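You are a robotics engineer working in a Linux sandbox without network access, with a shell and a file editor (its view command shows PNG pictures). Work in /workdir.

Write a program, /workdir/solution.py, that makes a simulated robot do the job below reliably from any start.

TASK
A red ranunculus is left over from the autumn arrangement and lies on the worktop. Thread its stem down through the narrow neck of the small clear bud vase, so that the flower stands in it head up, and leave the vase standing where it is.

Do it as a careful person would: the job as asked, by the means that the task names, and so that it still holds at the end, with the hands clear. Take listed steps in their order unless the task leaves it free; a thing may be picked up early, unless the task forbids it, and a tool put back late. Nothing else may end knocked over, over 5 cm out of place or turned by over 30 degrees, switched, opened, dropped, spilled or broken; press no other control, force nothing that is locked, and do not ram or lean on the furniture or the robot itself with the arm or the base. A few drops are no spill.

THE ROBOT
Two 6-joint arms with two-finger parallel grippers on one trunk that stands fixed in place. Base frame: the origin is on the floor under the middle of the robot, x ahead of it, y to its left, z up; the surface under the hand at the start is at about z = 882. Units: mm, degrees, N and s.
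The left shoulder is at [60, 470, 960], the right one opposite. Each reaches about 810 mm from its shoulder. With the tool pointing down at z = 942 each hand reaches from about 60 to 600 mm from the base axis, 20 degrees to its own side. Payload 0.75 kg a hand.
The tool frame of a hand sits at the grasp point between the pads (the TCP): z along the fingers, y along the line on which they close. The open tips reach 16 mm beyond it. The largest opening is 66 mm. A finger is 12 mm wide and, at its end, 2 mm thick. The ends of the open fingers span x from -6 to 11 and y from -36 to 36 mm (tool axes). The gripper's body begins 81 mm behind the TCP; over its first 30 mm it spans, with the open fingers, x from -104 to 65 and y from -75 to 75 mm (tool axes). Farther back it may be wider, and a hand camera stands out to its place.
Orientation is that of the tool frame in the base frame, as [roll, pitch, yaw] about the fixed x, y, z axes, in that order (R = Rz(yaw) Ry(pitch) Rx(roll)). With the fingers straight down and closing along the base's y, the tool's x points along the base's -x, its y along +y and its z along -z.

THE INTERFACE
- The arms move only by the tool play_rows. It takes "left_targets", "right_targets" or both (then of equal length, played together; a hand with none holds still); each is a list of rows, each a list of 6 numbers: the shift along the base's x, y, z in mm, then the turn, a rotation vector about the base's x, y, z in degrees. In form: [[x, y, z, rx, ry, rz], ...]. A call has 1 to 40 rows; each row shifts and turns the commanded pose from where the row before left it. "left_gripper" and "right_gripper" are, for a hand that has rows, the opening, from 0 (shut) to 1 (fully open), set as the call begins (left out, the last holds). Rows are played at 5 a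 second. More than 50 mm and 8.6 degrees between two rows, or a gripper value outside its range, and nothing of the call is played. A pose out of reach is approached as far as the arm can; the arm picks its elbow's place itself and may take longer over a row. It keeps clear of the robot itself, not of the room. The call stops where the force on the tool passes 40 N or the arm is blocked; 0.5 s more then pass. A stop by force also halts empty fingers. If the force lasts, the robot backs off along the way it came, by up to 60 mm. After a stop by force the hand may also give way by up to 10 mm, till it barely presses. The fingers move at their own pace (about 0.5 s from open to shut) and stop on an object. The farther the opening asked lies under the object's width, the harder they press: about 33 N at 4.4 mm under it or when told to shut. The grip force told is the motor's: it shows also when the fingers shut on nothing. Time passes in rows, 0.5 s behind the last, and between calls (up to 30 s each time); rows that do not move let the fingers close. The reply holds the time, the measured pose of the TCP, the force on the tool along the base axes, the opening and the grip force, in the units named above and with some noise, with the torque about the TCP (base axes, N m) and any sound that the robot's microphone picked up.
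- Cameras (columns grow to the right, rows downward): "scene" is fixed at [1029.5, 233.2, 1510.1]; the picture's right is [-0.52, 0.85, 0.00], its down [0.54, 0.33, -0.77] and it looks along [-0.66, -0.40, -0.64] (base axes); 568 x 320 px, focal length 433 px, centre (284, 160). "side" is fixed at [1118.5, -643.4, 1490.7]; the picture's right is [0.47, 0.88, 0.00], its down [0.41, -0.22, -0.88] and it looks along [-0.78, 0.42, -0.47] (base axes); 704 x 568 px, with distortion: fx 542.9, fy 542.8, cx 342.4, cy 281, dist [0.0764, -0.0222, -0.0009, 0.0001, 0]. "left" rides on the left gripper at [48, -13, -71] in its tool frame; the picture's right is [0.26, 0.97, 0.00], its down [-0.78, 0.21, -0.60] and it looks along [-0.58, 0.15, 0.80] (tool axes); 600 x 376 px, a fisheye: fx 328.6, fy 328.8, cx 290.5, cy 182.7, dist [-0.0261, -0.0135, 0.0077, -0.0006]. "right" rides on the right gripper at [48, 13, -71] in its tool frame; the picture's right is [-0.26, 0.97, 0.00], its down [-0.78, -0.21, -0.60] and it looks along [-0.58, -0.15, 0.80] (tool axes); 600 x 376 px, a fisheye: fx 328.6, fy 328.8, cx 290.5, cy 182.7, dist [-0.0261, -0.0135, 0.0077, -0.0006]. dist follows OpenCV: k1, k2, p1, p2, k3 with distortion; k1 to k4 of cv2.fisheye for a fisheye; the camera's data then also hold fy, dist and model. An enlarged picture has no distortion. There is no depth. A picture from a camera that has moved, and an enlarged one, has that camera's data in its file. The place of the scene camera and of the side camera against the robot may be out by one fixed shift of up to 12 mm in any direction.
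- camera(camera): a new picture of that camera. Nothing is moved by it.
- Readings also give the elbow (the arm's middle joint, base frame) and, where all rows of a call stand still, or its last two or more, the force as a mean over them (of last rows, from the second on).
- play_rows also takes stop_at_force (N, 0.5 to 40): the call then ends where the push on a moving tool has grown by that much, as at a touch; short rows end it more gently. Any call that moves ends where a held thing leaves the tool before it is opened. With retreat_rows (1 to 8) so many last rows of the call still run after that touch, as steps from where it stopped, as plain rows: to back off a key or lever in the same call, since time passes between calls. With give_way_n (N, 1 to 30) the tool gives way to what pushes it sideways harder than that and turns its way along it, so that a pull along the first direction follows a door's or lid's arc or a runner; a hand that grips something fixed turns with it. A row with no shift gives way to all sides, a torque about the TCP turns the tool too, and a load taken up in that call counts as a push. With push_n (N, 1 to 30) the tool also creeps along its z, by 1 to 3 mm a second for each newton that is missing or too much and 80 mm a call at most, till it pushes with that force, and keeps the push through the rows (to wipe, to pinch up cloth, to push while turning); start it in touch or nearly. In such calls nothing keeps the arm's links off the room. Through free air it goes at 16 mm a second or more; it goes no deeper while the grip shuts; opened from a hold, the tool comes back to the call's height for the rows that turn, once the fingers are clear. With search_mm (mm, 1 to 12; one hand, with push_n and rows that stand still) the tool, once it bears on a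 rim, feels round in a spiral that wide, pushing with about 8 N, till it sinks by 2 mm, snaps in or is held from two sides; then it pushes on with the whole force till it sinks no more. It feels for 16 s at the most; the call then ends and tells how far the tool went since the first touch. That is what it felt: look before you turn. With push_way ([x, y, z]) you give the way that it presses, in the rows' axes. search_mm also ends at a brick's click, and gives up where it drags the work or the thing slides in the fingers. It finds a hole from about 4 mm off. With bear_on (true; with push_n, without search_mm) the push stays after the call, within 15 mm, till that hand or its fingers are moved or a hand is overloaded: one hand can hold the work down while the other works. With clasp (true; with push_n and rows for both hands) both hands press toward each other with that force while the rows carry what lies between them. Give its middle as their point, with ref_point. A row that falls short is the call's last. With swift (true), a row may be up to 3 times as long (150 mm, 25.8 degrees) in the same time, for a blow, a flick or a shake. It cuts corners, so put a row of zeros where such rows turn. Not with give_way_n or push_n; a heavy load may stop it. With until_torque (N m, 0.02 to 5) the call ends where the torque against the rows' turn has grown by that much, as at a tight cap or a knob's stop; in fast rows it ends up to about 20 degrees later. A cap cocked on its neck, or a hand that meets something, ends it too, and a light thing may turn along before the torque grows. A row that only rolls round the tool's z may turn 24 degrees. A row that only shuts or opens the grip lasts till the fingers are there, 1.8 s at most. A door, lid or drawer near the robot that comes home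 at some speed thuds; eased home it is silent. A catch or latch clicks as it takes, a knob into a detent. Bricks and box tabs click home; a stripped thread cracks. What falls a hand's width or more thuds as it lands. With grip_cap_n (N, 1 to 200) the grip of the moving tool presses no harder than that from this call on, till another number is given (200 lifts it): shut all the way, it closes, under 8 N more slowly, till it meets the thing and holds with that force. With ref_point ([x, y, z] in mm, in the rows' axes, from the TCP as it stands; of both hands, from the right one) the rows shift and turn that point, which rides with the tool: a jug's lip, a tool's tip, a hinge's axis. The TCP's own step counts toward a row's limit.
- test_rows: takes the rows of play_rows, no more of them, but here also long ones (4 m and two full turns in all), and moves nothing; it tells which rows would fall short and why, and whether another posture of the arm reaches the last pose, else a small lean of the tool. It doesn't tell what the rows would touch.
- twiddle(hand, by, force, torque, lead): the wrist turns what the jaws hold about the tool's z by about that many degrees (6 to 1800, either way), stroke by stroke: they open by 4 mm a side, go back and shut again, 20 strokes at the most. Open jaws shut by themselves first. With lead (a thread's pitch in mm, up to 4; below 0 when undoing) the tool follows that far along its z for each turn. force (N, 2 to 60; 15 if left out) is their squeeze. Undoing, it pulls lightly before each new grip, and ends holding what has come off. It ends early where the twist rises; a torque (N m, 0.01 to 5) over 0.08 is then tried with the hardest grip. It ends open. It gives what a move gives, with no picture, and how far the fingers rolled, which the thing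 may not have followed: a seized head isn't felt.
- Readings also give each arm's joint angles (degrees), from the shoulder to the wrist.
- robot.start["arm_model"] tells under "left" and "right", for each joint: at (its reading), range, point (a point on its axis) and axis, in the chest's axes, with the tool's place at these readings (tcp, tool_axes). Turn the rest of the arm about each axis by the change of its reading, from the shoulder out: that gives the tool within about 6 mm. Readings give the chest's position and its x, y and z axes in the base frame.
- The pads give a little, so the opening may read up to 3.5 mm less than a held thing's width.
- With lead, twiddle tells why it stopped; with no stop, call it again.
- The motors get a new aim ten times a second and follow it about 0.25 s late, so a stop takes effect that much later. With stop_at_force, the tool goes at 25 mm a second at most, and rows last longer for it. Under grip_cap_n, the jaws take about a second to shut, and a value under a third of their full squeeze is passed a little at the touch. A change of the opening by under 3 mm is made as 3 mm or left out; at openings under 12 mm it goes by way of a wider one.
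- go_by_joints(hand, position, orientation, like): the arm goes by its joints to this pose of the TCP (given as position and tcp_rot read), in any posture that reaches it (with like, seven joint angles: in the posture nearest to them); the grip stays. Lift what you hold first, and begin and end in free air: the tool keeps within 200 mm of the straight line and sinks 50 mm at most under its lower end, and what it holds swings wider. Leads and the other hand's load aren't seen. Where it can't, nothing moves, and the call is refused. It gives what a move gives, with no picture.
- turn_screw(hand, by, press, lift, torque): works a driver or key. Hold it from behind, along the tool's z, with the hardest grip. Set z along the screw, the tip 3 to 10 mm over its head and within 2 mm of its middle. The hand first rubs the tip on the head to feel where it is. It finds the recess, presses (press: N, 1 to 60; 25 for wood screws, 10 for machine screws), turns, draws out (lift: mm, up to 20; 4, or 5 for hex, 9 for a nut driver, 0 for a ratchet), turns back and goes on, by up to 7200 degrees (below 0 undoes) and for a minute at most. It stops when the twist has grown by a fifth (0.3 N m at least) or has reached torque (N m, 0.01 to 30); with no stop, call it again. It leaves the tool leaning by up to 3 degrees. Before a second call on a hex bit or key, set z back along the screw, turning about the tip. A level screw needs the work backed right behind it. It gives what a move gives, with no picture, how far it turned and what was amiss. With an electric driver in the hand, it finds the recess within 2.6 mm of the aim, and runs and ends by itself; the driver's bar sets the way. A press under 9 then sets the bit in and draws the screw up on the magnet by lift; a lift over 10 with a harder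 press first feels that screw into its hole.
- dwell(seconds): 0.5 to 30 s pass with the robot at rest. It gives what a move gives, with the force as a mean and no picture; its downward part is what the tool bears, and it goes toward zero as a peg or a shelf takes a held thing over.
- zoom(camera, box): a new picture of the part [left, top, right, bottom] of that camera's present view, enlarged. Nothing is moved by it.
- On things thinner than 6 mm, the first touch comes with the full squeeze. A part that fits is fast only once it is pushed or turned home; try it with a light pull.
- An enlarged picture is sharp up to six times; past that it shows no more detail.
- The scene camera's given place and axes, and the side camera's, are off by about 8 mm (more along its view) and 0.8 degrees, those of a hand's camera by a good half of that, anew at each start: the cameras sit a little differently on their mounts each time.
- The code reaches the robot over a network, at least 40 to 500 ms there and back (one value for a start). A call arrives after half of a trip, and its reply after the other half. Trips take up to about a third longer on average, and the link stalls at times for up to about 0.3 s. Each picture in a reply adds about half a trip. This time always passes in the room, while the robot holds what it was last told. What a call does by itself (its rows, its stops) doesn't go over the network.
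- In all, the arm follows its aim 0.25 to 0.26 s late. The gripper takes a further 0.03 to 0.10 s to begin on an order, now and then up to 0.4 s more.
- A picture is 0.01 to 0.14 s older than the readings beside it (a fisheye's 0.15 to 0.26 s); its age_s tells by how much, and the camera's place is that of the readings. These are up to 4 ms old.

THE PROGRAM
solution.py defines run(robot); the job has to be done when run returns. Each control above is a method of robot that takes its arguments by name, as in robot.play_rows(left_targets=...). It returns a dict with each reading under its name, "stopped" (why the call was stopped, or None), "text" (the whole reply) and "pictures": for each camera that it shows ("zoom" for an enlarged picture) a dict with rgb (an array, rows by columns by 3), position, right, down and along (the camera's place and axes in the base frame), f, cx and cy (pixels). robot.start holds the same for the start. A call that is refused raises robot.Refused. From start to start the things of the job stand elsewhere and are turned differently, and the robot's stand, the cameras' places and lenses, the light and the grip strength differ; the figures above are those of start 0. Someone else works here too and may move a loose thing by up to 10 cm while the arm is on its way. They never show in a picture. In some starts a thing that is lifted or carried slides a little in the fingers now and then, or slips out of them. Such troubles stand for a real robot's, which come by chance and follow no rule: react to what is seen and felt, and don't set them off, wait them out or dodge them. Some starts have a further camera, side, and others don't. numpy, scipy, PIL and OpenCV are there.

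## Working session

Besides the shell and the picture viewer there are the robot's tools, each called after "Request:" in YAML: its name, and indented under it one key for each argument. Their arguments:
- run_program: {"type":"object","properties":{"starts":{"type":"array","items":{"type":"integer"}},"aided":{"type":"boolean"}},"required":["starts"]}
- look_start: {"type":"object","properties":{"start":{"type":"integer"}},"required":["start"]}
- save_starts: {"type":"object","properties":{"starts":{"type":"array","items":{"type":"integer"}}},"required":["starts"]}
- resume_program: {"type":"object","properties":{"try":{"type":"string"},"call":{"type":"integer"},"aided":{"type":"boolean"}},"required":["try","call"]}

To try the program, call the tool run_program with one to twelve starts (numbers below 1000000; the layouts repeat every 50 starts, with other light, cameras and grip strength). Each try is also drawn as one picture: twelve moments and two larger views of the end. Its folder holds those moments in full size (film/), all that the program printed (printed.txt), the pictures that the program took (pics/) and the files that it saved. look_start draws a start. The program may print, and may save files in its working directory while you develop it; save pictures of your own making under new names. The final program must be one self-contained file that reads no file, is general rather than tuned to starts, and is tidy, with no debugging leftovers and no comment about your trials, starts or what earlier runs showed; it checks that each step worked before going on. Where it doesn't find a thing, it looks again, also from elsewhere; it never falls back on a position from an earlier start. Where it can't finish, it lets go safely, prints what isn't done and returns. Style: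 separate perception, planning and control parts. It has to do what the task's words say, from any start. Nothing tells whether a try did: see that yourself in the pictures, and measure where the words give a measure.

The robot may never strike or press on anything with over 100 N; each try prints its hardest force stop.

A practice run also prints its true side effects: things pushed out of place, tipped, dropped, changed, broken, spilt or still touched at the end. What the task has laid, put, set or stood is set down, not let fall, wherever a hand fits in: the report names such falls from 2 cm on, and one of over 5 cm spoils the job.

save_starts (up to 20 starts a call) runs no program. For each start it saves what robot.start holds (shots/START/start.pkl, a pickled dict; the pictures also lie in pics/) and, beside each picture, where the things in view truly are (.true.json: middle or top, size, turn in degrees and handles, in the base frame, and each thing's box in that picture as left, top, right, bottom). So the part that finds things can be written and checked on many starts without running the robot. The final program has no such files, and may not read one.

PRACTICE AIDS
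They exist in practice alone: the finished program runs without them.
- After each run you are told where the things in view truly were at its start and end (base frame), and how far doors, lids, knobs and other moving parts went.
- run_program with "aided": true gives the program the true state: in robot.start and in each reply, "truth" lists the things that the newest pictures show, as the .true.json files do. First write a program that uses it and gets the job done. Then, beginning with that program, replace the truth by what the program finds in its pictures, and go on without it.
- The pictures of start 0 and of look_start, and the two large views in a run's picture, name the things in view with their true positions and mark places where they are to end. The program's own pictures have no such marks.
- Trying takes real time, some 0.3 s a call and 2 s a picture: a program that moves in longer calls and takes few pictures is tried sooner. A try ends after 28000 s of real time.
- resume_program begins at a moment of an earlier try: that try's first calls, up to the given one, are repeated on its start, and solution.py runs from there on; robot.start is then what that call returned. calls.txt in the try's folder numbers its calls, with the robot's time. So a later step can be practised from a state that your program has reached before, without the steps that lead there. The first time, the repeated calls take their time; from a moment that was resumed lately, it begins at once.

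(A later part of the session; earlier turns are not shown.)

```bash
cd /workdir && cat src/d_ctrl.py src/e_job.py
```

```text
# ======================================================================================
# Control
# ======================================================================================

class Trouble(Exception):
    """A step did not work; the job looks again and starts over from what it finds."""


class Machine:
    """The robot, with its latest readings."""

    def __init__(self, robot):
        self.robot = robot
        self.readings = robot.start

    def call(self, control, **arguments):
        try:
            reply = getattr(self.robot, control)(**arguments)
        except self.robot.Refused as refusal:
            raise Trouble(f"{control} was refused: {refusal}") from refusal
        if "left_position" in reply:
            self.readings = reply
        return reply


class Hand:
    """Moves one arm. Its soft joints lag behind their commands by a band of friction and sag,
    so the command is kept at that edge of the band toward which each joint has to go."""

    def __init__(self, machine, name):
        self.machine, self.name = machine, name
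        self.arm = Arm(name, machine.robot.start)
        picture = machine.robot.start["pictures"][name]
        axes = np.stack([picture["right"], picture["down"], picture["along"]], 1)
        self.mount = Pose(self.pose.to_local(np.array(picture["position"])),
                          Rotation.from_matrix(self.pose.R.T @ axes).as_matrix())
        self.command = None
        self.shut = False
        self.band = self.usual_band(self.q)

    def read(self, what):
        return self.machine.readings[f"{self.name}_{what}"]

    @property
    def pose(self):
        return Pose(np.array(self.read("position")),
                    Rotation.from_euler("xyz", self.read("tcp_rot"), degrees=True).as_matrix())

    @property
    def q(self):
        return self.arm.joints(self.read("joint angles"))

    @property
    def width(self):
        return self.read("width")

    @staticmethod
    def usual_band(q):
        """Reading less command, for joints that rise and for joints that fall."""
        return np.radians([[-0.15, 0.3, 0.0, -0.2, -0.1, -0.15],
                           [0.15, 1.7 + 0.025 * np.degrees(q[1]), 0.7, 0.1, 0.35, 0.15]])

    def take_command(self):
        """Make the commanded pose known by giving one outright, where the arm stands."""
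        self.band = self.usual_band(self.q)
        command = self.q - self.band.mean(0)
        pose = self.arm.forward(command)[0]
        self.machine.call("go_by_joints", hand=self.name, position=pose.p.tolist(),
                          orientation=Rotation.from_matrix(pose.R).as_euler("xyz", degrees=True).tolist(),
                          like=self.read("joint angles"))
        self.command = command

    def play(self, rows, opening=None, **options):
        if opening is not None:
            options[f"{self.name}_gripper"] = float(np.clip(opening / 66.0, 0, 1))
        for first in range(0, len(rows), 40):
            chunk = np.round(rows[first:first + 40], 4).tolist()
            reply = self.machine.call("play_rows", **{f"{self.name}_targets": chunk}, **options)
            if reply["stopped"] or any(self.name in key and "reach" in key for key in reply):
                self.command = None
                raise Trouble(f"the {self.name} arm did not get there: {reply['stopped'] or 'out of reach'}")

    @property
    def holds(self):
        """Whether the shut fingers have something between them."""
        return self.shut and self.width > 1.5

    def grip(self, opening, rows=1, **options):
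        self.shut = opening == 0
        self.play(np.zeros((rows, 6)), opening, **options)

    def draw_back(self, by):
        """Shift the hand from wherever it has stopped."""
        count = int(norm(by) / 8) + 1
        self.command = None
        self.play(np.tile(np.r_[by / count, 0, 0, 0], (count, 1)))

    def rows_along(self, commands, pace):
        """Rows through joint commands at an even pace (mm a row), easing in and out."""
        poses = self.arm.forward(commands)[0]
        turns = np.degrees(norm(rotvec(poses.R[1:] @ np.swapaxes(poses.R[:-1], 1, 2))))
        lengths = np.maximum(norm(np.diff(poses.p, axis=0)), 5 * turns) + 1e-6
        travelled = np.r_[0, np.cumsum(lengths)]
        count = int(travelled[-1] / pace) + 2
        speed = np.minimum(np.minimum(np.arange(count), np.arange(count)[::-1]) + 1, 2.0)
        stops = np.r_[0, np.cumsum(speed)] / speed.sum() * travelled[-1]
        poses = self.arm.forward(np.stack([np.interp(stops, travelled, joint) for joint in commands.T], 1))[0]
        return np.hstack([np.diff(poses.p, axis=0), np.degrees(rotvec(poses.R[1:] @ np.swapaxes(poses.R[:-1], 1, 2)))])

    def follow(self, path, pace):
        """Take the joints along a path that begins near where they are."""
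        if self.command is None:
            self.take_command()
        before = self.q
        lag = before - self.command
        band = np.array([np.minimum(self.band[0], lag), np.maximum(self.band[1], lag)])
        commands, heading = [self.command], np.zeros(6)
        for last, q in zip(np.vstack([before, path]), path):
            self.band = band + self.usual_band(q) - self.usual_band(before)
            lag = np.clip(lag - 12 * (q - last), *self.band)
            heading = 0.7 * heading + (q - last)
            commands.append(q - lag)
        self.play(self.rows_along(np.array(commands), pace))
        self.command = commands[-1]
        at_edge = np.array([(lag <= self.band[0]) & (heading > 0), (lag >= self.band[1]) & (heading < 0)])
        moved = np.abs(self.q - before) > np.radians(0.25)
        self.band = np.where(at_edge & moved, self.q - self.command, self.band)

    def move(self, pose, pace=10.0):
        """Go straight to a pose near by."""
        here = self.pose
        twist = rotvec(pose.R @ here.R.T)
        t = np.linspace(0, 1, int(max(norm(pose.p - here.p), 200 * norm(twist)) / 5) + 2)[1:, None]
        path, room = self.arm.inverse(Pose(here.p + t * (pose.p - here.p), turn(t * twist) @ here.R))
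        if room[-1] < -6 or np.abs(np.diff(np.vstack([self.q, path]), axis=0)).max() > np.radians(25):
            raise Trouble(f"the {self.name} arm cannot go straight there")
        self.follow(path, pace)

    def settle(self, pose, point=np.zeros(3), within=1.5, tries=3):
        """Go on toward a pose until a point of the tool frame reads where it should."""
        for _ in range(tries):
            if norm(pose.to_world(point) - self.pose.to_world(point)) < within:
                return
            self.move(pose)

    def feel(self, step, count):
        """Go on in small steps until the hand lies lightly on something, and ease off the push."""
        band = self.band
        for _ in range(count):
            before = self.pose
            self.move(before.shifted(step), 4)
            print(f" {(self.pose.p - before.p)[2]:.1f}", end="")  # DBG
            if (self.pose.p - before.p)[2] / step[2] < 0.4:
                break
        self.band, eased = band, self.q - np.clip(self.q - self.command, *band)
        self.play(self.rows_along(np.array([self.command, eased]), 6))
        self.command = eased

    def way_to(self, room, pose, held=None):
        goal, reach = self.arm.inverse(pose)
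        return plan_path(room, self.arm, self.q, goal, max(self.width, 5.0), held) if reach > -6 else None

    def travel(self, room, pose, held=None, pace=28.0):
        """Go to a pose through free air, round the things of the room."""
        path = self.way_to(room, pose, held)
        if path is None:
            raise Trouble(f"no clear way for the {self.name} arm")
        self.band = self.usual_band(self.q)
        self.follow(path, pace)


class Eyes:
    """Takes pictures with the fixed cameras and those on the hands."""

    def __init__(self, machine, hands):
        self.machine, self.hands = machine, hands
        self.lenses = {name: View(picture) for name, picture in machine.robot.start["pictures"].items()}
        middle = np.r_[np.mean(WORKTOP_X), np.mean(WORKTOP_Y), TABLE_Z]
        self.fixed = sorted(set(self.lenses) - set(hands),
                            key=lambda name: norm(self.place(name) - middle) ** 2 / (self.place(name)[2] - TABLE_Z))

    def lens(self, camera):
        """The camera as it stands now, without a new picture."""
        if camera not in self.hands:
            return self.lenses[camera]
        pose, mount = self.hands[camera].pose, self.hands[camera].mount
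        return self.lenses[camera].with_pose(Pose(pose.to_world(mount.p), pose.R @ mount.R))

    def place(self, camera):
        return self.lens(camera).pose.p

    def look(self, camera):
        return View(self.machine.call("camera", camera=camera)["pictures"][camera], camera in self.hands)

    def zoom(self, camera, points, margin):
        """An enlarged view of the points and so many mm round them, or None if they lie outside the picture."""
        lens = self.lens(camera)
        pixels, reach = lens.project(points), margin * lens.scale(points)[:, None]
        low, high = np.maximum((pixels - reach).min(0), 0), np.minimum((pixels + reach).max(0), lens.size)
        if (high - low).min() < 20:
            return None
        reply = self.machine.call("zoom", camera=camera, box=np.r_[low, high].round().astype(int).tolist())
        return View(reply["pictures"]["zoom"], camera in self.hands)

    def scan(self, camera, wanted):
        """Those of the wanted things that a camera shows on the worktop."""
        corners = grid(WORKTOP_X, WORKTOP_Y, [TABLE_Z, TABLE_Z + CADDY_HEIGHT])
        view = self.look(camera) if camera in self.hands else self.zoom(camera, corners, 0)
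        finders = {"flower": self.scan_flower, "vase": self.scan_vase, "caddy": self.scan_caddy}
        seen = {name: finders[name](camera, view) for name in wanted}
        return {name: thing for name, thing in seen.items() if thing is not None}

    def scan_flower(self, camera, view):
        for head in heads_on_worktop(view)[:2]:
            stem, clearness = flower_by_head(view, head)
            if clearness < 0.5:
                stem, clearness = flower_by_head(self.zoom(camera, head[None], 190) or view, head)
            print(f" {camera} F{clearness:.2f}", end="")  # DBG
            if clearness > 0.35:
                return stem
        return None

    def scan_vase(self, camera, view):
        for foot, score in vase_candidates(view):
            first = score  # DBG
            if 0.22 < score < 0.55:
                close = self.zoom(camera, foot + np.outer([0, VASE_HEIGHT], UP), 70) or view
                aligned, score, rim = align_on_vase(close, foot, 24)
                foot = close.on_level(aligned.project(foot), TABLE_Z)
                print(f" V?{first:.2f}>{score:.2f}/{rim:.2f}", end="")  # DBG
                score *= rim > 0.4
            if score > 0.45:
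                print(f" V{score:.2f}{foot.round()[:2].astype(int)}", end="")  # DBG
                return Pose(foot, np.eye(3))
        return None

    def scan_caddy(self, camera, view):
        caddy, score = find_caddy(view)
        print(f" C{score:.2f}{caddy.p.round()[:2].astype(int)}")  # DBG
        return caddy if score > 0.29 else None


class Rig:
    """Both hands and all cameras, with the chart of what they have seen."""

    def __init__(self, robot):
        machine = Machine(robot)
        self.hands = {name: Hand(machine, name) for name in ("right", "left")}
        self.eyes = Eyes(machine, self.hands)
        self.chart = Chart()

    def other(self, hand):
        return self.hands["left" if hand.name == "right" else "right"]

    def room_for(self, hand):
        other = self.other(hand)
        return self.chart.room.plus(other.arm.balls(other.q))

    def go_to_any(self, hand, poses):
        """Travel to the first of the poses to which there is a clear way."""
        room = self.room_for(hand)
        for pose in poses:
            if hand.way_to(room, pose) is not None:
                hand.travel(room, pose)
                return True
        return False

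    def park(self, *hands):
        away = [hand for hand in hands if norm(hand.pose.p - parking_pose(hand.arm).p) > 20]
        for hand in [hand for hand in away if not self.go_to_any(hand, [parking_pose(hand.arm)])]:
            hand.travel(self.room_for(hand), parking_pose(hand.arm))

    def survey(self, wanted):
        """Look for things with the fixed cameras; returns the names of those seen."""
        fresh = set()
        for camera in self.eyes.fixed:
            if camera not in self.chart.shifts or not fresh.issuperset(wanted):
                seen = self.eyes.scan(camera, wanted)
                self.chart.enter(camera, seen, fresh)
                fresh.update(seen)
        return fresh

    def search(self, hands, wanted):
        """Survey, and look from above with the given hands for what the fixed cameras do not show."""
        fresh = self.survey(wanted)
        for hand in hands:
            if fresh.issuperset(wanted):
                break
            hand.grip(66.0)
            for pose in plan_lookouts(self.room_for(hand), hand.arm, hand.mount):
                if not fresh.issuperset(wanted) and self.go_to_any(hand, [pose]):
                    seen = self.eyes.scan(hand.name, wanted)
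                    self.chart.enter(None, seen, fresh)
                    fresh.update(seen)
            self.park(hand)
        return fresh


class Gauge:
    """Measures an upright stem against the vase, with the fixed cameras and the free hand's."""

    def __init__(self, rig, holder, postures):
        self.rig, self.holder, self.postures = rig, holder, postures
        self.watcher = rig.other(holder)
        self.offsets = {}                   # per camera: where the mouth shows, less where the chart has it
        self.views = []                     # the latest views that show the vase

    def trace(self, camera, expected, top, slack):
        chart = self.rig.chart
        mouth = chart.vase + VASE_HEIGHT * UP
        offset = self.offsets.get(camera, -chart.shifts.get(camera, np.zeros(3)))
        within = 26 if camera in self.offsets or camera in chart.shifts else 66
        points = np.array([chart.vase, mouth, expected.at(top), expected.at(top + 25)])
        view = self.rig.eyes.zoom(camera, points + offset, max(within, slack) + 22)
        if view is None:
            return None
        aligned, whole, rim = align_on_vase(view.aimed(mouth + offset, mouth), chart.vase, within)
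        trace = None
        if whole > 0.33 and rim > 0.25:
            self.offsets[camera] = view.pose.p + view.rays(aligned.project(mouth)) * norm(mouth - view.pose.p) - mouth
            self.views.append(aligned)
            trace = trace_stem(aligned, expected, top, slack)
        print(f"  {camera} {whole:.2f} {rim:.2f} {trace and len(trace.pixels)}", end="")  # DBG
        return trace

    def move_watcher(self, eyes_known, eyes_tried):
        vantages = plan_vantages(self.rig.chart.room, self.watcher.arm, self.watcher.mount, self.holder.arm,
                                 [self.holder.q] + self.postures, eyes_known, eyes_tried)
        self.watcher.grip(66.0)
        self.offsets.pop(self.watcher.name, None)
        return self.rig.go_to_any(self.watcher, vantages[:5])

    def measure(self, expected, top, slack=36):
        """The stem as it is now, from its cut end up to the length top, or None if it does not show."""
        eyes, name = self.rig.eyes, self.watcher.name
        watching = name in self.offsets
        self.views, tried = [], [eyes.place(name)] * watching
        traces = [self.trace(camera, expected, top, slack) for camera in eyes.fixed + [name] * watching]
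        for moves in range(4):
            traces = [trace for trace in traces if trace]
            places = [trace.view.pose.p for trace in traces]
            if spread(places, self.rig.chart.vase) > (0.14 if tried else 0.3):
                stem, _ = fit_stem(traces, expected)
                stem, miss = fit_stem([trace_stem(trace.view, stem, top, 9) or trace for trace in traces], stem)
                print(f" miss {miss:.1f} spread {spread(places, self.rig.chart.vase):.2f}", end="")  # DBG
                if miss < 2.5:
                    return stem
                traces, places = traces[-1:], places[-1:]
            if moves == 3 or not self.move_watcher(places, tried):
                return None
            tried.append(eyes.place(name))
            traces.append(self.trace(name, expected, top, slack))


# ======================================================================================
# The job
# ======================================================================================

THINGS = ("flower", "vase", "caddy")


class Picking:
    """Takes the flower from the worktop with one hand, and lays it down again."""

    def __init__(self, rig, grasp):
        self.rig, self.chart, self.grasp = rig, rig.chart, grasp
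        self.hand = rig.hands[grasp.arm.name]

    def look_down(self, within, sag=0.0):
        """The flower as the hand's own camera sees it, if the hand reads sag too high."""
        view = self.rig.eyes.look(self.hand.name)
        stem, clearness = flower_near(view.with_pose(view.pose.shifted(-sag * UP)), self.chart.things["flower"], within)
        print(f"  under {clearness:.2f} {(stem.p - self.chart.things['flower'].p).round(1)[:2]} {stem.lying.round(1)[2:]}", end="")  # DBG
        if clearness < 0.35:
            raise Trouble("the flower is not where it was")
        return stem

    def approach(self):
        """Bring the open fingers close over the flower, and the chart in line with what their camera sees."""
        room = self.rig.room_for(self.hand)
        self.hand.grip(66.0)
        self.hand.travel(room, plan_hover(room, self.grasp, self.chart.things["flower"]))
        before = dict(self.chart.things)
        fresh = self.rig.survey(THINGS)
        if any(norm(self.chart.things[name].p - thing.p) > 20 for name, thing in before.items()):
            raise Trouble("something has been moved")
        for within in (78, 36, 24, 24):
            stem = self.look_down(within)
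            error = stem.p - self.chart.things["flower"].p
            if "flower" in fresh or norm(error) < 35:
                self.chart.shift(error)
            self.chart.things["flower"] = stem
            if within < 78 and norm(error) < 12:
                return
            if self.grasp.margin(self.rig.room_for(self.hand), stem) < -3:
                raise Trouble("the flower is harder to reach than it seemed")
            self.hand.move(self.grasp.pose(stem, 55), 14)
        raise Trouble("the flower does not show steadily")

    def touch_down(self, pose):
        """Go to a pose along the fingers, and on till their tips lie lightly on the worktop.
        Returns how much higher the hand reads there than the pose."""
        along = pose.R[:, 2] / -pose.R[2, 2]
        self.hand.move(pose.shifted(-7 * along), 8)
        self.hand.settle(pose.shifted(-7 * along), within=2.0, tries=1)
        self.hand.feel(5 * along, 7)
        return self.hand.pose.p[2] - pose.p[2]

    def take(self):
        """Grip the stem and lift it. Returns the flower in the tool frame."""
        hand = self.hand
        self.approach()
        hand.grip(PICK_OPENING, 2)
        stem, sag = self.chart.things["flower"], 0.0
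        for _ in range(3):
            sag += self.touch_down(self.grasp.pose(stem).shifted(sag * UP))
            stem = self.chart.things["flower"] = self.look_down(18, sag)
            along, across, _ = hand.pose.to_local(stem.at(self.grasp.at) + sag * UP)
            print(f" along {along:.1f} across {across:.1f} sag {sag:.1f}")  # DBG
            if abs(along) < 4 and abs(across) < 4:
                break
        held = stem.shifted(sag * UP - across * hand.pose.R[:, 1]).seen_from(hand.pose)
        self.taken = hand.pose.R, stem
        hand.grip(0, 6, grip_cap_n=20)
        print(f"  width {hand.width}")  # DBG
        if not hand.holds or hand.width > 9:
            hand.grip(PICK_OPENING, 3)
            raise Trouble("the fingers have not got the bare stem")
        hand.move(hand.pose.shifted(40 * UP), 10)
        return held

    def lay_down(self, held, place):
        """Set the held flower down so that it lies as the stem place does."""
        R, stem = self.taken
        pose = laying_pose(held, about(UP, place.lying[2] - stem.lying[2]) @ R, place)
        self.hand.travel(self.rig.room_for(self.hand), pose.shifted(35 * UP), held, 16)
        self.hand.move(pose.shifted(10 * UP), 8)
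        self.hand.feel(-4 * UP, 8)
        self.hand.grip(PICK_OPENING, 3)
        self.hand.move(self.hand.pose.shifted(-55 * pose.R[:, 2]))


class Threading:
    """Feeds the held flower down the neck of the vase and lets it go."""

    def __init__(self, rig, hand, held):
        self.rig, self.chart, self.hand, self.held = rig, rig.chart, hand, held
        self.azimuths = self.gauge = None

    @property
    def stem(self):
        return self.held.carried_by(self.hand.pose)

    @property
    def depth(self):
        return TABLE_Z + VASE_HEIGHT - self.stem.nodes[0, 2]

    @property
    def off(self):
        return off_middle(self.stem, self.chart.vase)

    def plan(self):
        self.azimuths, margin = plan_threading(self.chart.room, self.hand.arm, self.held)
        print(f"  threading {margin:.0f} {np.degrees(self.azimuths).round()}")  # DBG
        if margin < -4:
            raise Trouble("the vase cannot be reached with this hold")

    def pose_at(self, depth):
        return threading_poses(self.held, self.chart.vase, depth, np.interp(depth, THREAD_DEPTHS, self.azimuths))

    def go(self, depth, pace):
        self.hand.move(self.pose_at(depth), pace)
        self.hand.settle(self.pose_at(depth), self.held.at(max(depth - 20, 0)))

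    def sight(self, slack=36):
        """Measure the held stem, and shift the chart so that it passes between the pads. Returns whether it showed."""
        if not self.hand.holds:
            raise Trouble("the flower has slipped out")
        pose, place = self.hand.pose, holding_place(self.held)
        stem = self.gauge.measure(self.stem, min(place, LEAVES_FROM) - 12, slack)
        if stem is None:
            return False
        pads = pose.to_world(self.held.at(place) * [0, 0, 1])
        shift = (pads - stem.at(stem.place_at_height(pads[2]))) * [1, 1, 0]
        self.chart.shift(shift)
        self.held = stem.shifted(shift).seen_from(pose)
        print(f" | shift {shift.round()[:2]} depth {self.depth:.0f} off {self.off:.1f} hold {holding_place(self.held):.0f}")  # DBG
        return True

    def present(self):
        """Stand the flower over the vase, wherever that is by the time it gets there."""
        for arrived in range(3):
            before = self.chart.vase
            self.rig.survey(("vase", "caddy"))
            if arrived and norm(self.chart.vase - before) < 15:
                break
            self.plan()
            self.hand.travel(self.rig.room_for(self.hand), self.pose_at(THREAD_DEPTHS[0]), self.held, 20)
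        self.gauge = Gauge(self.rig, self.hand, [self.hand.arm.inverse(self.pose_at(THREAD_DEPTHS[-1]))[0]])

    def aim(self):
        """Bring the cut end close over the middle of the mouth."""
        for count in range(7):
            before = self.stem
            if not self.sight(36 if count else 66):
                raise Trouble("the cameras do not show stem and vase well enough")
            if holding_place(self.held) < LEAST_HOLD:
                raise Trouble("the stem has slid too far in the fingers")
            if self.off < 3.0 and self.depth > -16:
                return
            if count == 0 or norm(self.stem.nodes[0] - before.nodes[0]) > 10:
                self.plan()
            if self.depth > -12 and self.off > 5:
                self.hand.move(self.hand.pose.shifted((self.depth + 18) * UP), 8)
            self.go(-9 if self.off < 25 else -20, 8)
        raise Trouble("the stem does not come to rest over the mouth")

    def feed(self):
        """Lower the stem until the fingers are just over the rim, checking it on the way."""
        for depth in (THREAD_DEPTHS[1], THREAD_DEPTHS[2], np.inf):
            self.go(min(depth, holding_place(self.held) - RIM_GAP), 5)
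            seen = self.sight()
            if self.off > 9 or not seen and depth == THREAD_DEPTHS[1]:
                raise Trouble("the stem does not show inside the neck")
        if self.off > 4 or self.depth < holding_place(self.held) - RIM_GAP - 6:
            self.go(holding_place(self.held) - RIM_GAP, 4)

    def withdraw(self):
        """Take the stem back out, if it is down by the vase."""
        if self.gauge is not None and self.depth > -20:
            self.hand.draw_back(5 * UP)
            if self.off < 9:
                self.go(-5, 6)
            self.hand.move(self.hand.pose.shifted((self.depth + 25) * UP), 8)

    def release(self):
        """Open by degrees, so that the flower sinks between the fingers, and draw them away."""
        for opening in (6.5, 12, 18, 24, 32, RELEASE_OPENING):
            self.hand.grip(opening, 2)
        self.hand.move(self.hand.pose.shifted(way_back(self.hand.pose)), 8)


class Job:
    """Tries until the flower stands in the vase, each time from what it finds."""

    ATTEMPTS = 8

    def __init__(self, robot):
        self.rig = Rig(robot)
        self.chart = self.rig.chart
        self.hands = list(self.rig.hands.values())
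        self.picking = self.threading = None

    def stands(self):
        """Whether the flower stands head up with its stem through the neck."""
        holder = self.threading.hand
        gauge = self.threading.gauge or Gauge(self.rig, holder, [])
        gauge.postures = []
        stem = gauge.measure(standing_stem(self.chart.vase), LEAVES_FROM - 10)
        if stem is None:
            return False
        print(f" | final end {(stem.nodes[0] - self.chart.vase).round(1)} off {off_middle(stem, self.chart.vase):.1f} head {[int(shows_head(view, stem)) for view in gauge.views]}")  # DBG
        return (off_middle(stem, self.chart.vase) < 9 and stem.nodes[0, 2] < TABLE_Z + 70
                and any(shows_head(view, stem) for view in gauge.views))

    def fetch(self):
        """Find the flower and pick it up; returns it in the tool frame, or None where it was only moved."""
        self.rig.park(*self.hands)
        missing = {"flower", "vase"} - self.rig.search(self.hands, THINGS)
        if missing:
            raise Trouble(f"found no {' and no '.join(sorted(missing))} on the worktop")
        grasp, place = plan_pick(self.chart.room, [hand.arm for hand in self.hands], self.chart.things["flower"])
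        if grasp is None:
            raise Trouble("neither hand can take the flower where it lies")
        before = self.chart.things["flower"].p
        print(f"plan {grasp.arm.name} {grasp.at} {grasp.lean} {grasp.roll} {place and (place.lying - self.chart.things['flower'].lying).round(1)}")  # DBG
        self.picking = Picking(self.rig, grasp)
        held = self.picking.take()
        self.threading = Threading(self.rig, self.picking.hand, held)
        if place is not None:
            self.picking.lay_down(held, place.shifted(self.chart.things["flower"].p - before))
            self.threading = None

    def attempt(self):
        if self.threading is not None and not self.threading.hand.holds:
            self.rig.park(self.threading.hand)
            if self.stands():
                return True
            self.threading = None
        if self.threading is None:
            self.fetch()
        if self.threading is not None:
            self.threading.present()
            self.threading.aim()
            self.threading.feed()
            self.threading.release()
            self.rig.park(self.threading.hand)
            return self.stands()
        return False

    def recover(self, put_back):
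        """Get the hands clear after trouble; a flower that is still held stays so, unless it is to be put back."""
        for hand in self.hands:
            if hand.shut:
                hand.grip(0, 3)
            if hand.holds and self.threading is not None:
                self.threading.withdraw()
                if put_back:
                    self.rig.park(self.rig.other(hand))
                    self.picking.lay_down(self.threading.held, self.chart.things["flower"])
                    self.threading = None
            elif hand.shut or hand.pose.p[2] < TABLE_Z + VASE_HEIGHT + 40:
                level = hand.pose.R[2, 2] > -0.7
                hand.grip(RELEASE_OPENING if level else max(hand.width, PICK_OPENING), 3)
                hand.draw_back(way_back(hand.pose))

    def run(self):
        trouble = None
        for count in range(self.ATTEMPTS):
            try:
                if trouble:
                    self.recover(put_back=count % 2 == 0 or "hold" in str(trouble) or "slid" in str(trouble))
                trouble = None
                if self.attempt():
                    self.rig.park(*self.hands)
                    print("The flower stands in the vase.")
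                    return
            except Trouble as new:
                trouble = new
                print("TROUBLE", trouble)
        print("Not done.")


def run(robot):
    Job(robot).run()


_run = run  # DBG
def run(robot):  # DBG
    import sys, contextlib  # DBG
    with open("log.txt", "w") as f, contextlib.redirect_stdout(f):  # DBG
        _run(robot)  # DBG
    print([l.strip()[-70:] for l in open("log.txt") if any(k in l for k in ("TROUBLE", "Not done", "stands", "plan"))])  # DBG
```

```bash
cd /workdir && cat src/b_see.py
```

```text
# ======================================================================================
# Perception
# ======================================================================================

class View:
    """A picture with its camera."""

    def __init__(self, picture, on_hand=False):
        self.rgb = np.asarray(picture["rgb"], np.float32)
        self.on_hand = on_hand
        axes = np.stack([picture["right"], picture["down"], picture["along"]], 1)
        self.pose = Pose(np.array(picture["position"], float), Rotation.from_matrix(axes).as_matrix())
        self.f = np.array([picture["f"], picture.get("fy", picture["f"])], float)
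        self.centre = np.array([picture["cx"], picture["cy"]], float)
        self.size = np.array(self.rgb.shape[1::-1])
        self.fisheye = picture.get("model") == "fisheye"
        dist = np.array(picture.get("dist", np.zeros(5)), float)
        self.radial = np.r_[dist[3::-1] if self.fisheye else dist[[4, 1, 0]], 1.0]

    def with_pose(self, pose):
        other = copy.copy(self)
        other.pose = pose
        return other

    def aimed(self, seen, wanted):
        """The view with its camera turned such that what showed at one point shows at another."""
        return self.with_pose(Pose(self.pose.p, turn_between(seen - self.pose.p, wanted - self.pose.p) @ self.pose.R))

    def project(self, points):
        local = (points - self.pose.p) @ self.pose.R
        off_axis = np.maximum(norm(local[..., :2]), 1e-9)
        angle = np.minimum(np.arctan2(off_axis, local[..., 2]), 1.4 if self.fisheye else 1.0)
        r = angle if self.fisheye else np.tan(angle)
        return self.centre + self.f * local[..., :2] * (r * np.polyval(self.radial, r * r) / off_axis)[..., None]

    def rays(self, pixels):
        flat = (pixels - self.centre) / self.f
        r = seen = np.maximum(norm(flat), 1e-9)
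        for _ in range(5):
            r = seen / np.polyval(self.radial, r * r)
        angle = r if self.fisheye else np.arctan(r)
        local = np.concatenate([flat * (np.sin(angle) / seen)[..., None], np.cos(angle)[..., None]], -1)
        return local @ self.pose.R.T

    def on_level(self, pixels, z):
        rays = self.rays(pixels)
        return self.pose.p + rays * ((z - self.pose.p[2]) / np.minimum(rays[..., 2], -1e-3))[..., None]

    def shows(self, points, border=0.0):
        pixels = self.project(points)
        return ((pixels >= border) & (pixels <= self.size - 1 - border)).all(-1)

    def scale(self, point):
        """Pixels to a millimetre at a point."""
        return self.f[0] / norm(point - self.pose.p)

    def sample(self, image, points):
        return sample(image, self.project(points))

    @cached_property
    def balanced(self):
        """The colours with the cast of the bright, unclipped surfaces taken out."""
        pixels = self.rgb[::4, ::4].reshape(-1, 3)
        pixels = pixels[(pixels.max(1) < 250) & (pixels.min(1) > 0.6 * pixels.max(1))]
        if len(pixels) < 100:
            return self.rgb
        white = np.median(pixels[pixels.sum(1) >= np.median(pixels.sum(1))], axis=0)
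        return self.rgb * np.clip(white.mean() / np.maximum(white, 1), 0.8, 1.25).astype(np.float32)

    @cached_property
    def green(self):
        r, g, b = np.moveaxis(cv2.GaussianBlur(self.balanced, (0, 0), 0.7), -1, 0)
        return np.clip(np.minimum(g - b, 2.5 * (g - r) + 0.08 * g) / (g + 20) / 0.25, 0, 1)

    @cached_property
    def red(self):
        r, g, b = np.moveaxis(cv2.GaussianBlur(self.balanced, (0, 0), 0.7), -1, 0)
        return np.clip(((r - 1.3 * np.maximum(g, b) - 2 * np.maximum(g - b, 0)) / (r + 15) - 0.1) / 0.2, 0, 1)

    @cached_property
    def light(self):
        grey = cv2.GaussianBlur(self.rgb.mean(-1), (0, 0), 1.5)
        return np.clip((grey / np.percentile(grey, 95) - 0.25) / 0.15, 0, 1).astype(np.float32)

    def edges(self, blur):
        """Edges and thin lines of either contrast, as their doubled angle weighted by clearness."""
        grey = np.log(cv2.GaussianBlur(self.rgb.mean(-1), (0, 0), max(0.6, 0.4 * blur)) + 25)
        dx, dy = (cv2.Scharr(grey, cv2.CV_32F, *order) / 32 for order in ((1, 0), (0, 1)))
        xx, yy, xy = (cv2.GaussianBlur(a, (0, 0), blur) for a in (dx * dx, dy * dy, dx * dy))
        floor = 5 * np.median(xx + yy) + 2e-5
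        return np.dstack([xx - yy, 2 * xy]) / (xx + yy + floor)[..., None]

    def outline(self, points, tangents):
        """Pixels of model edge points, and the doubled angles that edges() has along such edges."""
        pixels = self.project(points)
        x, y = np.moveaxis(unit(self.project(points + 0.2 * tangents) - pixels + 1e-9), -1, 0)
        return pixels, np.stack([y * y - x * x, -2 * x * y], -1)


def sample(image, pixels):
    """Bilinear values of an image, zero outside of it."""
    flat = np.asarray(pixels, np.float32).reshape(-1, 2)
    padded = np.pad(flat, ((0, -len(flat) % 1000), (0, 0))).reshape(-1, 1000, 2)
    values = cv2.remap(image, padded, None, cv2.INTER_LINEAR, borderMode=cv2.BORDER_CONSTANT)
    return values.reshape((-1,) + image.shape[2:])[:len(flat)].reshape(pixels.shape[:-1] + image.shape[2:])


def edge_match(edges, pixels, angles, weights):
    return ((sample(edges, pixels) * angles).sum(-1) * weights).sum(-1)


def climb(score, start, steps, rounds=4):
    """Maximise a score over a stack of parameter rows, on grids that shrink round the best."""
    best, steps = np.array(start, float), np.array(steps, float)
    for _ in range(rounds):
        trials = best + grid(*[step * np.arange(-2, 3) if step else [0.0] for step in steps])
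        values = score(trials)
        best, steps = trials[values.argmax()], steps / 2
    return best, values.max()


def peaks(places, scores, apart, count):
    """The best places that lie at least so far apart."""
    scores = scores.copy()
    for _ in range(count):
        place = places[scores.argmax()]
        scores[norm(places - place) < apart] = -1
        yield place


def in_batches(score, trials):
    return np.concatenate([score(trials[k:k + 2000]) for k in range(0, len(trials), 2000)])


def worktop_grid(view, step, height):
    """Places on the worktop where something at that height would show in the view."""
    feet = grid(np.arange(*WORKTOP_X, step), np.arange(*WORKTOP_Y, step), [TABLE_Z])
    return feet[view.shows(feet + height * UP, -0.05 * view.size[0])]


# ----- the vase -----

RIM_POINTS = 36


def vase_edges(feet, eye):
    """Edge points of vases standing at the feet as seen from the eye: points, tangents, weights."""
    feet = np.asarray(feet, float)[..., None, :]
    to_eye = eye - feet
    facing = np.arctan2(to_eye[..., 1], to_eye[..., 0])

    def ring(angles, radius, height):
        outward = np.stack([np.cos(facing + angles), np.sin(facing + angles), 0 * (facing + angles)], -1)
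        return feet + np.asarray(radius)[..., None] * outward + np.asarray(height)[..., None] * UP, outward

    parts = []
    rim = np.arange(RIM_POINTS) * 2 * np.pi / RIM_POINTS
    for angles, radius, height, weight in ((rim, np.resize(RIM_RADII, RIM_POINTS), VASE_HEIGHT - 1, 0.8),
                                           (np.arange(28) * np.pi / 14, VASE_RADIUS - 3, VASE_FLOOR - 1.5, 0.7),
                                           (np.linspace(-1.2, 1.2, 10), VASE_RADIUS - 1.5, 1.0, 0.7)):
        points, outward = ring(angles, radius, height)
        parts.append((points, np.cross(UP, outward), np.full(points.shape[:-1], weight)))
    heights = np.arange(14.0, 143, 5)
    radius = np.interp(heights, *VASE_OUTLINE.T) - 1
    slope = (np.interp(heights + 3, *VASE_OUTLINE.T) - np.interp(heights - 3, *VASE_OUTLINE.T)) / 6
    cosine = (radius + slope * (to_eye[..., 2] - heights)) / norm(to_eye[..., :2])
    for side in (1, -1):
        points, outward = ring(side * np.arccos(np.clip(cosine, -1, 1)), radius, heights)
        parts.append((points, unit(np.cross(outward - slope[:, None] * UP, eye - points)), 1.0 * (np.abs(cosine) < 0.9)))
    points, tangents, weights = zip(*parts)
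    weights = np.concatenate(weights, -1)
    return np.concatenate(points, -2), np.concatenate(tangents, -2), weights / weights.sum(-1, keepdims=True)


def vase_scores(view, edges, feet):
    points, tangents, weights = vase_edges(feet, view.pose.p)
    return edge_match(edges, *view.outline(points, tangents), weights)


def align_on_vase(view, foot, within):
    """Find the vase so many mm about its expected place in an enlarged view.

    Returns the view with its camera moved such that the vase at the foot lies where the picture
    shows it, and how well the whole vase and its rim alone match there.
    """
    mouth = foot + (VASE_HEIGHT - 1) * UP
    scale, pivot = view.scale(mouth), view.project(mouth)
    points, tangents, weights = vase_edges(foot, view.pose.p)
    pixels, angles = view.outline(points, tangents)

    def match(edges, trials, part=slice(None)):
        roll = np.exp(1j * trials[:, 2:3])
        placed = ((pixels[part] - pivot) @ [1, 1j]) * roll * trials[:, 3:] + ((pivot + trials[:, :2]) @ [1, 1j])[:, None]
        turned = (angles[part] @ [1, 1j]) * roll ** 2
        return edge_match(edges, np.dstack([placed.real, placed.imag]), np.dstack([turned.real, turned.imag]), weights[part])

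    coarse, fine = view.edges(1.5 * scale), view.edges(max(0.7 * scale, 0.8))
    shifts = np.arange(-within, within + 1, 2.0) * scale
    rolls = np.radians([-5, -2.5, 0, 2.5, 5]) if view.on_hand else [0.0]
    trials = grid(shifts, shifts, rolls, [1.0])
    best = trials[match(coarse, trials).argmax()]
    best, whole = climb(lambda t: match(fine, t), best, [scale, scale, 0.015 if view.on_hand else 0.005, 0.012])
    rim = slice(RIM_POINTS)
    best, at_rim = climb(lambda t: match(fine, t, rim), best, [0.5 * scale, 0.5 * scale, 0, 0], 3)
    seen = view.rays(pivot + best[:2])
    wanted = unit(mouth - view.pose.p)
    R = about(wanted, -best[2]) @ turn_between(seen, wanted) @ view.pose.R
    return view.with_pose(Pose(mouth + (view.pose.p - mouth) / best[3], R)), whole, at_rim / weights[rim].sum()


def vase_candidates(view, count=3):
    """The places where a view most looks like the vase, as (foot, score), the best first."""
    feet = worktop_grid(view, 6.0, VASE_HEIGHT / 2)
    if not len(feet):
        return []
    scale = np.median(view.scale(feet))
    coarse, fine = view.edges(max(2.0 * scale, 0.9)), view.edges(max(scale, 0.6))
    scores = in_batches(lambda trials: vase_scores(view, coarse, trials), feet)
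    found = [climb(lambda trials: vase_scores(view, fine, trials), foot, [2, 2, 5], 3)
             for foot in peaks(feet, scores, 35, 3 * count)]
    found.sort(key=lambda f: -f[1])
    return [(view.on_level(view.project(foot), TABLE_Z), score) for foot, score in found[:count]]


# ----- the caddy -----

CADDY_RINGS = np.array([[201.0, 93, 107, 40], [188, 93, 109, 36], [0, 76, 86, 36]])     # z, half sides, corner


def caddy_edges(places, eye):
    """Edge points of caddies at places (x, y, yaw) as seen from the eye: points, tangents, weights."""
    frames = caddy_pose(places)
    eye = frames.to_local(eye[None])
    taper, parts = 0.09, []
    for k, (height, a, b, r) in enumerate(CADDY_RINGS):
        along = np.array([-0.75, -0.25, 0.25, 0.75])
        corners = np.radians(grid([0, 90, 180, 270], [22, 68]).sum(1))
        angles = np.r_[np.repeat(np.radians([0, 90, 180, 270]), 4), corners]
        outward = np.stack([np.cos(angles), np.sin(angles), 0 * angles], -1)
        side = np.where(np.abs(outward) < 0.01, np.resize(along, len(angles))[:, None], np.sign(outward))
        points = side * [a - r, b - r, 0] + r * outward + height * UP
        seen = (k == 0) | (((eye - points) * (outward - (k == 2) * taper * UP)).sum(-1) > 0)
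        parts.append((points + 0 * eye, np.cross(UP, outward) + 0 * eye, 1.0 * seen))
    t = np.linspace(0.1, 0.9, 6)[:, None]
    facing = np.arctan2(eye[..., 1], eye[..., 0])
    for sign in (1, -1):
        angle = facing + sign * np.arccos(np.clip((95 + taper * (eye[..., 2] - 90)) / norm(eye[..., :2]), -1, 1))
        outward = np.stack([np.cos(angle), np.sin(angle), 0 * angle], -1)
        low, high = (np.sign(outward) * [a - r, b - r, 0] + (r - inset) * outward + height * UP
                     for (height, a, b, r), inset in ((CADDY_RINGS[2], 0), (CADDY_RINGS[1], 4)))
        points = low + t * (high - low)
        parts.append((points, unit(high - low) + 0 * t, np.ones(points.shape[:-1])))
    reach, half, z0, z1 = 130.0, 113.0, 162.0, 154.0
    for a, b in (([0, -half, z0], [-reach, -half, z1]), ([0, half, z0], [-reach, half, z1]),
                 ([-reach, -half, z1], [-reach, half, z1])):
        points = a + t * np.subtract(b, a) + 0 * eye
        seen = (eye[..., 1] * points[..., 1] > half * 60) | (eye[..., 0] < -reach) & (points[..., 0] < -reach + 1)
        parts.append((points, unit(np.subtract(b, a)) + 0 * points, 1.0 * seen))
    points, tangents, weights = zip(*parts)
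    return (frames.to_world(np.concatenate(points, -2)), np.concatenate(tangents, -2) @ np.swapaxes(frames.R, -1, -2),
            np.concatenate(weights, -1))


def caddy_pose(places):
    return Pose(places * [1, 1, 0] + TABLE_Z * UP, about(UP, places[..., 2]))


def caddy_scores(view, edges, places):
    """How well caddies at the places match a view, by their edges and their plain, light lid."""
    points, tangents, weights = caddy_edges(places, view.pose.p)
    weights = weights * view.shows(points)
    match = edge_match(edges, *view.outline(points, tangents), weights) / (weights.sum(-1) + 25)
    lid = caddy_pose(places).to_world(grid(np.linspace(-66, 66, 4), np.linspace(-78, 78, 4), [CADDY_HEIGHT]))
    plain = view.sample(view.light, lid) * (norm(view.sample(edges, lid)) < 0.45)
    return match * plain.sum(-1) / np.maximum(view.shows(lid).sum(-1), 4)


def find_caddy(view):
    """The caddy's pose, or None, and how well it matches."""
    feet = worktop_grid(view, 14.0, CADDY_HEIGHT / 2)
    if not len(feet):
        return None, 0.0
    scale = np.median(view.scale(feet))
    coarse, fine = view.edges(5.0 * scale), view.edges(2.5 * scale)
    places = np.vstack([feet * [1, 1, 0] + [0, 0, yaw] for yaw in np.radians([-20, 0, 20])])
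    scores = in_batches(lambda trials: caddy_scores(view, coarse, trials), places)
    found = [climb(lambda trials: caddy_scores(view, fine, trials), place, [6, 6, 0.08], 3)
             for place in peaks(places, scores, 30, 6)]
    place, score = max(found, key=lambda f: f[1])
    return caddy_pose(place), score


# ----- the flower -----

def red_blobs(view):
    """Centres and areas, in pixels, of the red patches of a view."""
    mask = cv2.morphologyEx((view.red > 0.5).astype(np.uint8), cv2.MORPH_CLOSE, np.ones((5, 5), np.uint8))
    _, _, stats, centres = cv2.connectedComponentsWithStats(mask)
    return centres[1:], stats[1:, cv2.CC_STAT_AREA]


def heads_on_worktop(view):
    """Where flower heads may lie, the likeliest first."""
    centres, areas = red_blobs(view)
    if not len(centres):
        return []
    places = view.on_level(centres, TABLE_Z + HEAD_RADIUS)
    share = areas / (np.pi * (HEAD_RADIUS * view.scale(places)) ** 2)
    inside = box_distance(places[:, :2], *np.array([WORKTOP_X, WORKTOP_Y]).T) < 0
    return [places[k] for k in np.argsort(np.abs(np.log(share / 0.6))) if inside[k] and 0.1 < share[k] < 2.5]


def lying_scores(view, green, red, trials):
    """How well flowers lying at rows of (x, y, heading, bow) match a view, and how well their bare stem does."""
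    stems = Stem(np.moveaxis(lying_nodes(*trials.T), 1, 0)[:, :, None])

    def beside(s, distances):
        points = stems.at(s)
        across = unit(np.cross(stems.tangent(s), points - view.pose.p))
        return np.max([view.sample(green, points + d * across) for d in distances], axis=0), view.shows(points)

    bare = np.arange(25.0, 112, 6)
    on_stem, shown = beside(bare, [0])
    line = (on_stem - beside(bare, [-6, 6])[0]).sum(-1) / np.maximum(shown.sum(-1), 9)
    upper = LEAVES_FROM + np.arange(-22.0, 23, 4)
    leafy, shown = beside(upper, [-10, -6, 6, 10])
    leaves = (np.sign(upper - LEAVES_FROM) * (leafy - 0.35) * shown).mean(-1)
    ahead = stems.tangent(STEM_LENGTH)
    petals = grid([6, 13, 19], [-12, 0, 12], [5])
    around = np.vstack([grid([-8, 36], [-14, 0, 14], [0]), grid([13], [-34, 34], [0])])
    inside, outside = (view.sample(red, stems.nodes[2] + p[:, :1] * ahead + p[:, 1:2] * np.cross(UP, ahead) + p[:, 2:] * UP)
                       for p in (petals, around))
    return line + leaves + 0.4 * (inside.mean(-1) - outside.mean(-1)), line


def best_lying(view, trials):
    """The lying flower that matches best, starting from the trials, and how clearly its stem shows (0 to 1)."""
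    scale = view.scale(np.r_[trials[:, :2].mean(0), TABLE_Z])
    red = cv2.GaussianBlur(view.red, (0, 0), 3 * scale)
    coarse, fine = (cv2.GaussianBlur(view.green, (0, 0), blur * scale) for blur in (2.0, 0.8))
    best = trials[in_batches(lambda t: lying_scores(view, coarse, red, t)[0], trials).argmax()]
    best, _ = climb(lambda t: lying_scores(view, coarse, red, t)[0], best, [3, 3, 0.03, 3], 2)
    best, _ = climb(lambda t: lying_scores(view, fine, red, t)[0], best, [2, 2, 0.02, 1.5], 3)
    return Stem(lying_nodes(*best)), lying_scores(view, fine, red, best[None])[1][0]


def flower_by_head(view, head):
    """The flower that lies with its head about there, turned any way."""
    trials = grid([-6, 0, 6], [-6, 0, 6], np.radians(np.arange(0, 360, 2.5)), [-13, 0, 13])
    trials[:, :2] += head[:2] - HEAD_MIDDLE * np.stack([np.cos(trials[:, 2]), np.sin(trials[:, 2])], 1)
    return best_lying(view, trials)


def flower_near(view, stem, within):
    """The flower that lies within so many mm of the given one, turned much the same way."""
    x, y, heading, bow = stem.lying
    shifts = grid(np.arange(-within, within + 1, 6.0), np.arange(-within, within + 1, 3.0))
    shifts = shifts @ about(UP, heading)[:2, :2].T
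    turns = grid(np.radians([-8, -4, 0, 4, 8]), [bow])
    return best_lying(view, np.array([[x + dx, y + dy, heading + by, b] for dx, dy in shifts for by, b in turns]))


@dataclass
class Trace:
    """An upright stem in one view: pixels along its middle, and the pixel of its end."""
    view: View
    pixels: np.ndarray
    end: np.ndarray


def trace_stem(view, stem, top, within):
    """Follow the stem, up to the length top, within so many mm of where it is expected. None if it does not show."""
    step = 0.5
    s, t = np.arange(-50.0, top), np.arange(-2 * within, 2 * within, step)
    line = stem.at(s)
    across = unit(np.cross(stem.tangent(s), line - view.pose.p))
    strip = ndimage.gaussian_filter(view.sample(view.green, line[:, None] + t[:, None] * across[:, None]), (1, 1.6))
    ridge = np.maximum(strip - np.maximum(np.roll(strip, 11, 1), np.roll(strip, -11, 1)), 0)
    u = s / top
    shapes = np.stack([1 - u, u, 4 * u * (1 - u)])
    trials = grid(np.arange(-within, within + 1, 1.5), np.arange(-within, within + 1, 1.5), [-5, 0, 5])
    rows = np.flatnonzero(s > 0)[::2]

    def columns(offsets, spare=0):
        return np.clip(np.round((offsets - t[0]) / step).astype(int), spare, len(t) - 1 - spare)

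    def along(paths):
        return np.minimum(ridge[rows, columns(paths @ shapes[:, rows])], 0.5).sum(-1)

    best, _ = climb(along, trials[along(trials).argmax()], [1, 1, 1.5], 2)
    window = columns(best @ shapes, 6)[:, None] + np.arange(-6, 7)
    values = np.take_along_axis(ridge, window, 1)
    strength = values[:, 2:-2].max(1)
    level = np.percentile(strength[s > 0], 70)
    first = np.cumsum((strength - 0.3 * level)[::-1])[::-1].argmax()
    good = (np.arange(len(s)) > first + 2) & (strength > 0.5 * level)
    if level < 0.12 or good.sum() < 25:
        return None
    weights = np.maximum(values - 0.5 * strength[:, None], 0)[good]
    middles = (t[window[good]] * weights).sum(1) / weights.sum(1)
    return Trace(view, view.project(line[good] + middles[:, None] * across[good]),
                 view.project(line[first] + (best @ shapes)[first] * across[first]))


def off_stem(view, stem, pixels):
    """For each pixel the place along the stem that its ray passes, and the signed distance at which it does."""
    rays = view.rays(pixels)
    s = np.full(len(rays), STEM_LENGTH / 3)
    for _ in range(4):
        tangent, offset = stem.tangent(s), stem.at(s) - view.pose.p
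        crossed = np.cross(tangent, rays)
        s = np.clip(s - (np.cross(offset, rays) * crossed).sum(-1) / (crossed ** 2).sum(-1), -80, STEM_LENGTH + 40)
    return s, (offset * unit(crossed)).sum(-1)


def fit_stem(traces, expected):
    """The stem that passes through the traces, and by how many mm it misses the worst of them."""
    def misses(stem):
        return [off_stem(trace.view, stem, trace.pixels[::3])[1] for trace in traces]

    def residuals(flat):
        stem = Stem(flat.reshape(3, 3))
        chord = stem.nodes[2] - stem.nodes[0]
        return np.concatenate([0.5 * np.concatenate(misses(stem)),
                               [norm(chord) - norm(expected.nodes[2] - expected.nodes[0]), stem.bow @ unit(chord),
                                (stem.nodes[1] - expected.nodes[1]) @ unit(chord)],
                               (stem.bow - expected.bow) / 3, (stem.nodes - expected.nodes).ravel() / 60])

    stem = Stem(least_squares(residuals, expected.nodes.ravel(), loss="soft_l1", max_nfev=30).x.reshape(3, 3))
    ends = np.sort([off_stem(trace.view, stem, trace.end[None])[0][0] for trace in traces])
    slide = ends[ends < ends[0] + 6].mean()             # a partly hidden stem only ever seems shorter
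    return (Stem(stem.at(slide + np.linspace(0, STEM_LENGTH, 3))),
            max(np.median(np.abs(miss)) for miss in misses(stem)))


def shows_head(view, stem):
    """Whether the red head shows at the top of that stem."""
    centres, areas = red_blobs(view)
    scale = view.scale(stem.head)
    near = norm(centres - view.project(stem.head)) < 1.3 * HEAD_RADIUS * scale
    return areas[near].sum() > 0.2 * np.pi * (HEAD_RADIUS * scale) ** 2


# ----- what is known -----

class Chart:
    """Where flower, vase and caddy are. Each camera sees all of them off by much the same shift
    along the worktop, which the things that it shares with the other cameras tell."""

    def __init__(self):
        self.things = {}
        self.shifts = {}

    @property
    def room(self):
        known = "vase" in self.things and "caddy" in self.things
        return Room(self.vase, self.things.get("caddy"), floor=TABLE_Z if known else TABLE_Z + CADDY_HEIGHT)

    @property
    def vase(self):
        return self.things["vase"].p if "vase" in self.things else None

    def enter(self, camera, seen, fresh):
        """Take in what a camera sees (camera None: a hand's), but for the things just seen by a better one."""
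        shift = self.shifts.get(camera)
        if shift is None:
            shared = [self.things[name].p - seen[name].p for name in seen if name in fresh]
            shift = np.mean(shared, axis=0) * [1, 1, 0] if shared else np.zeros(3)
            if camera and (shared or not self.things and seen):
                self.shifts[camera] = shift
        self.things.update({name: thing.shifted(shift) for name, thing in seen.items() if name not in fresh})

    def shift(self, by):
        """Move the whole chart, to make it agree with where a hand has found itself."""
        by = by * [1, 1, 0]
        self.things = {name: thing.shifted(by) for name, thing in self.things.items()}
        self.shifts = {camera: shift + by for camera, shift in self.shifts.items()}
```

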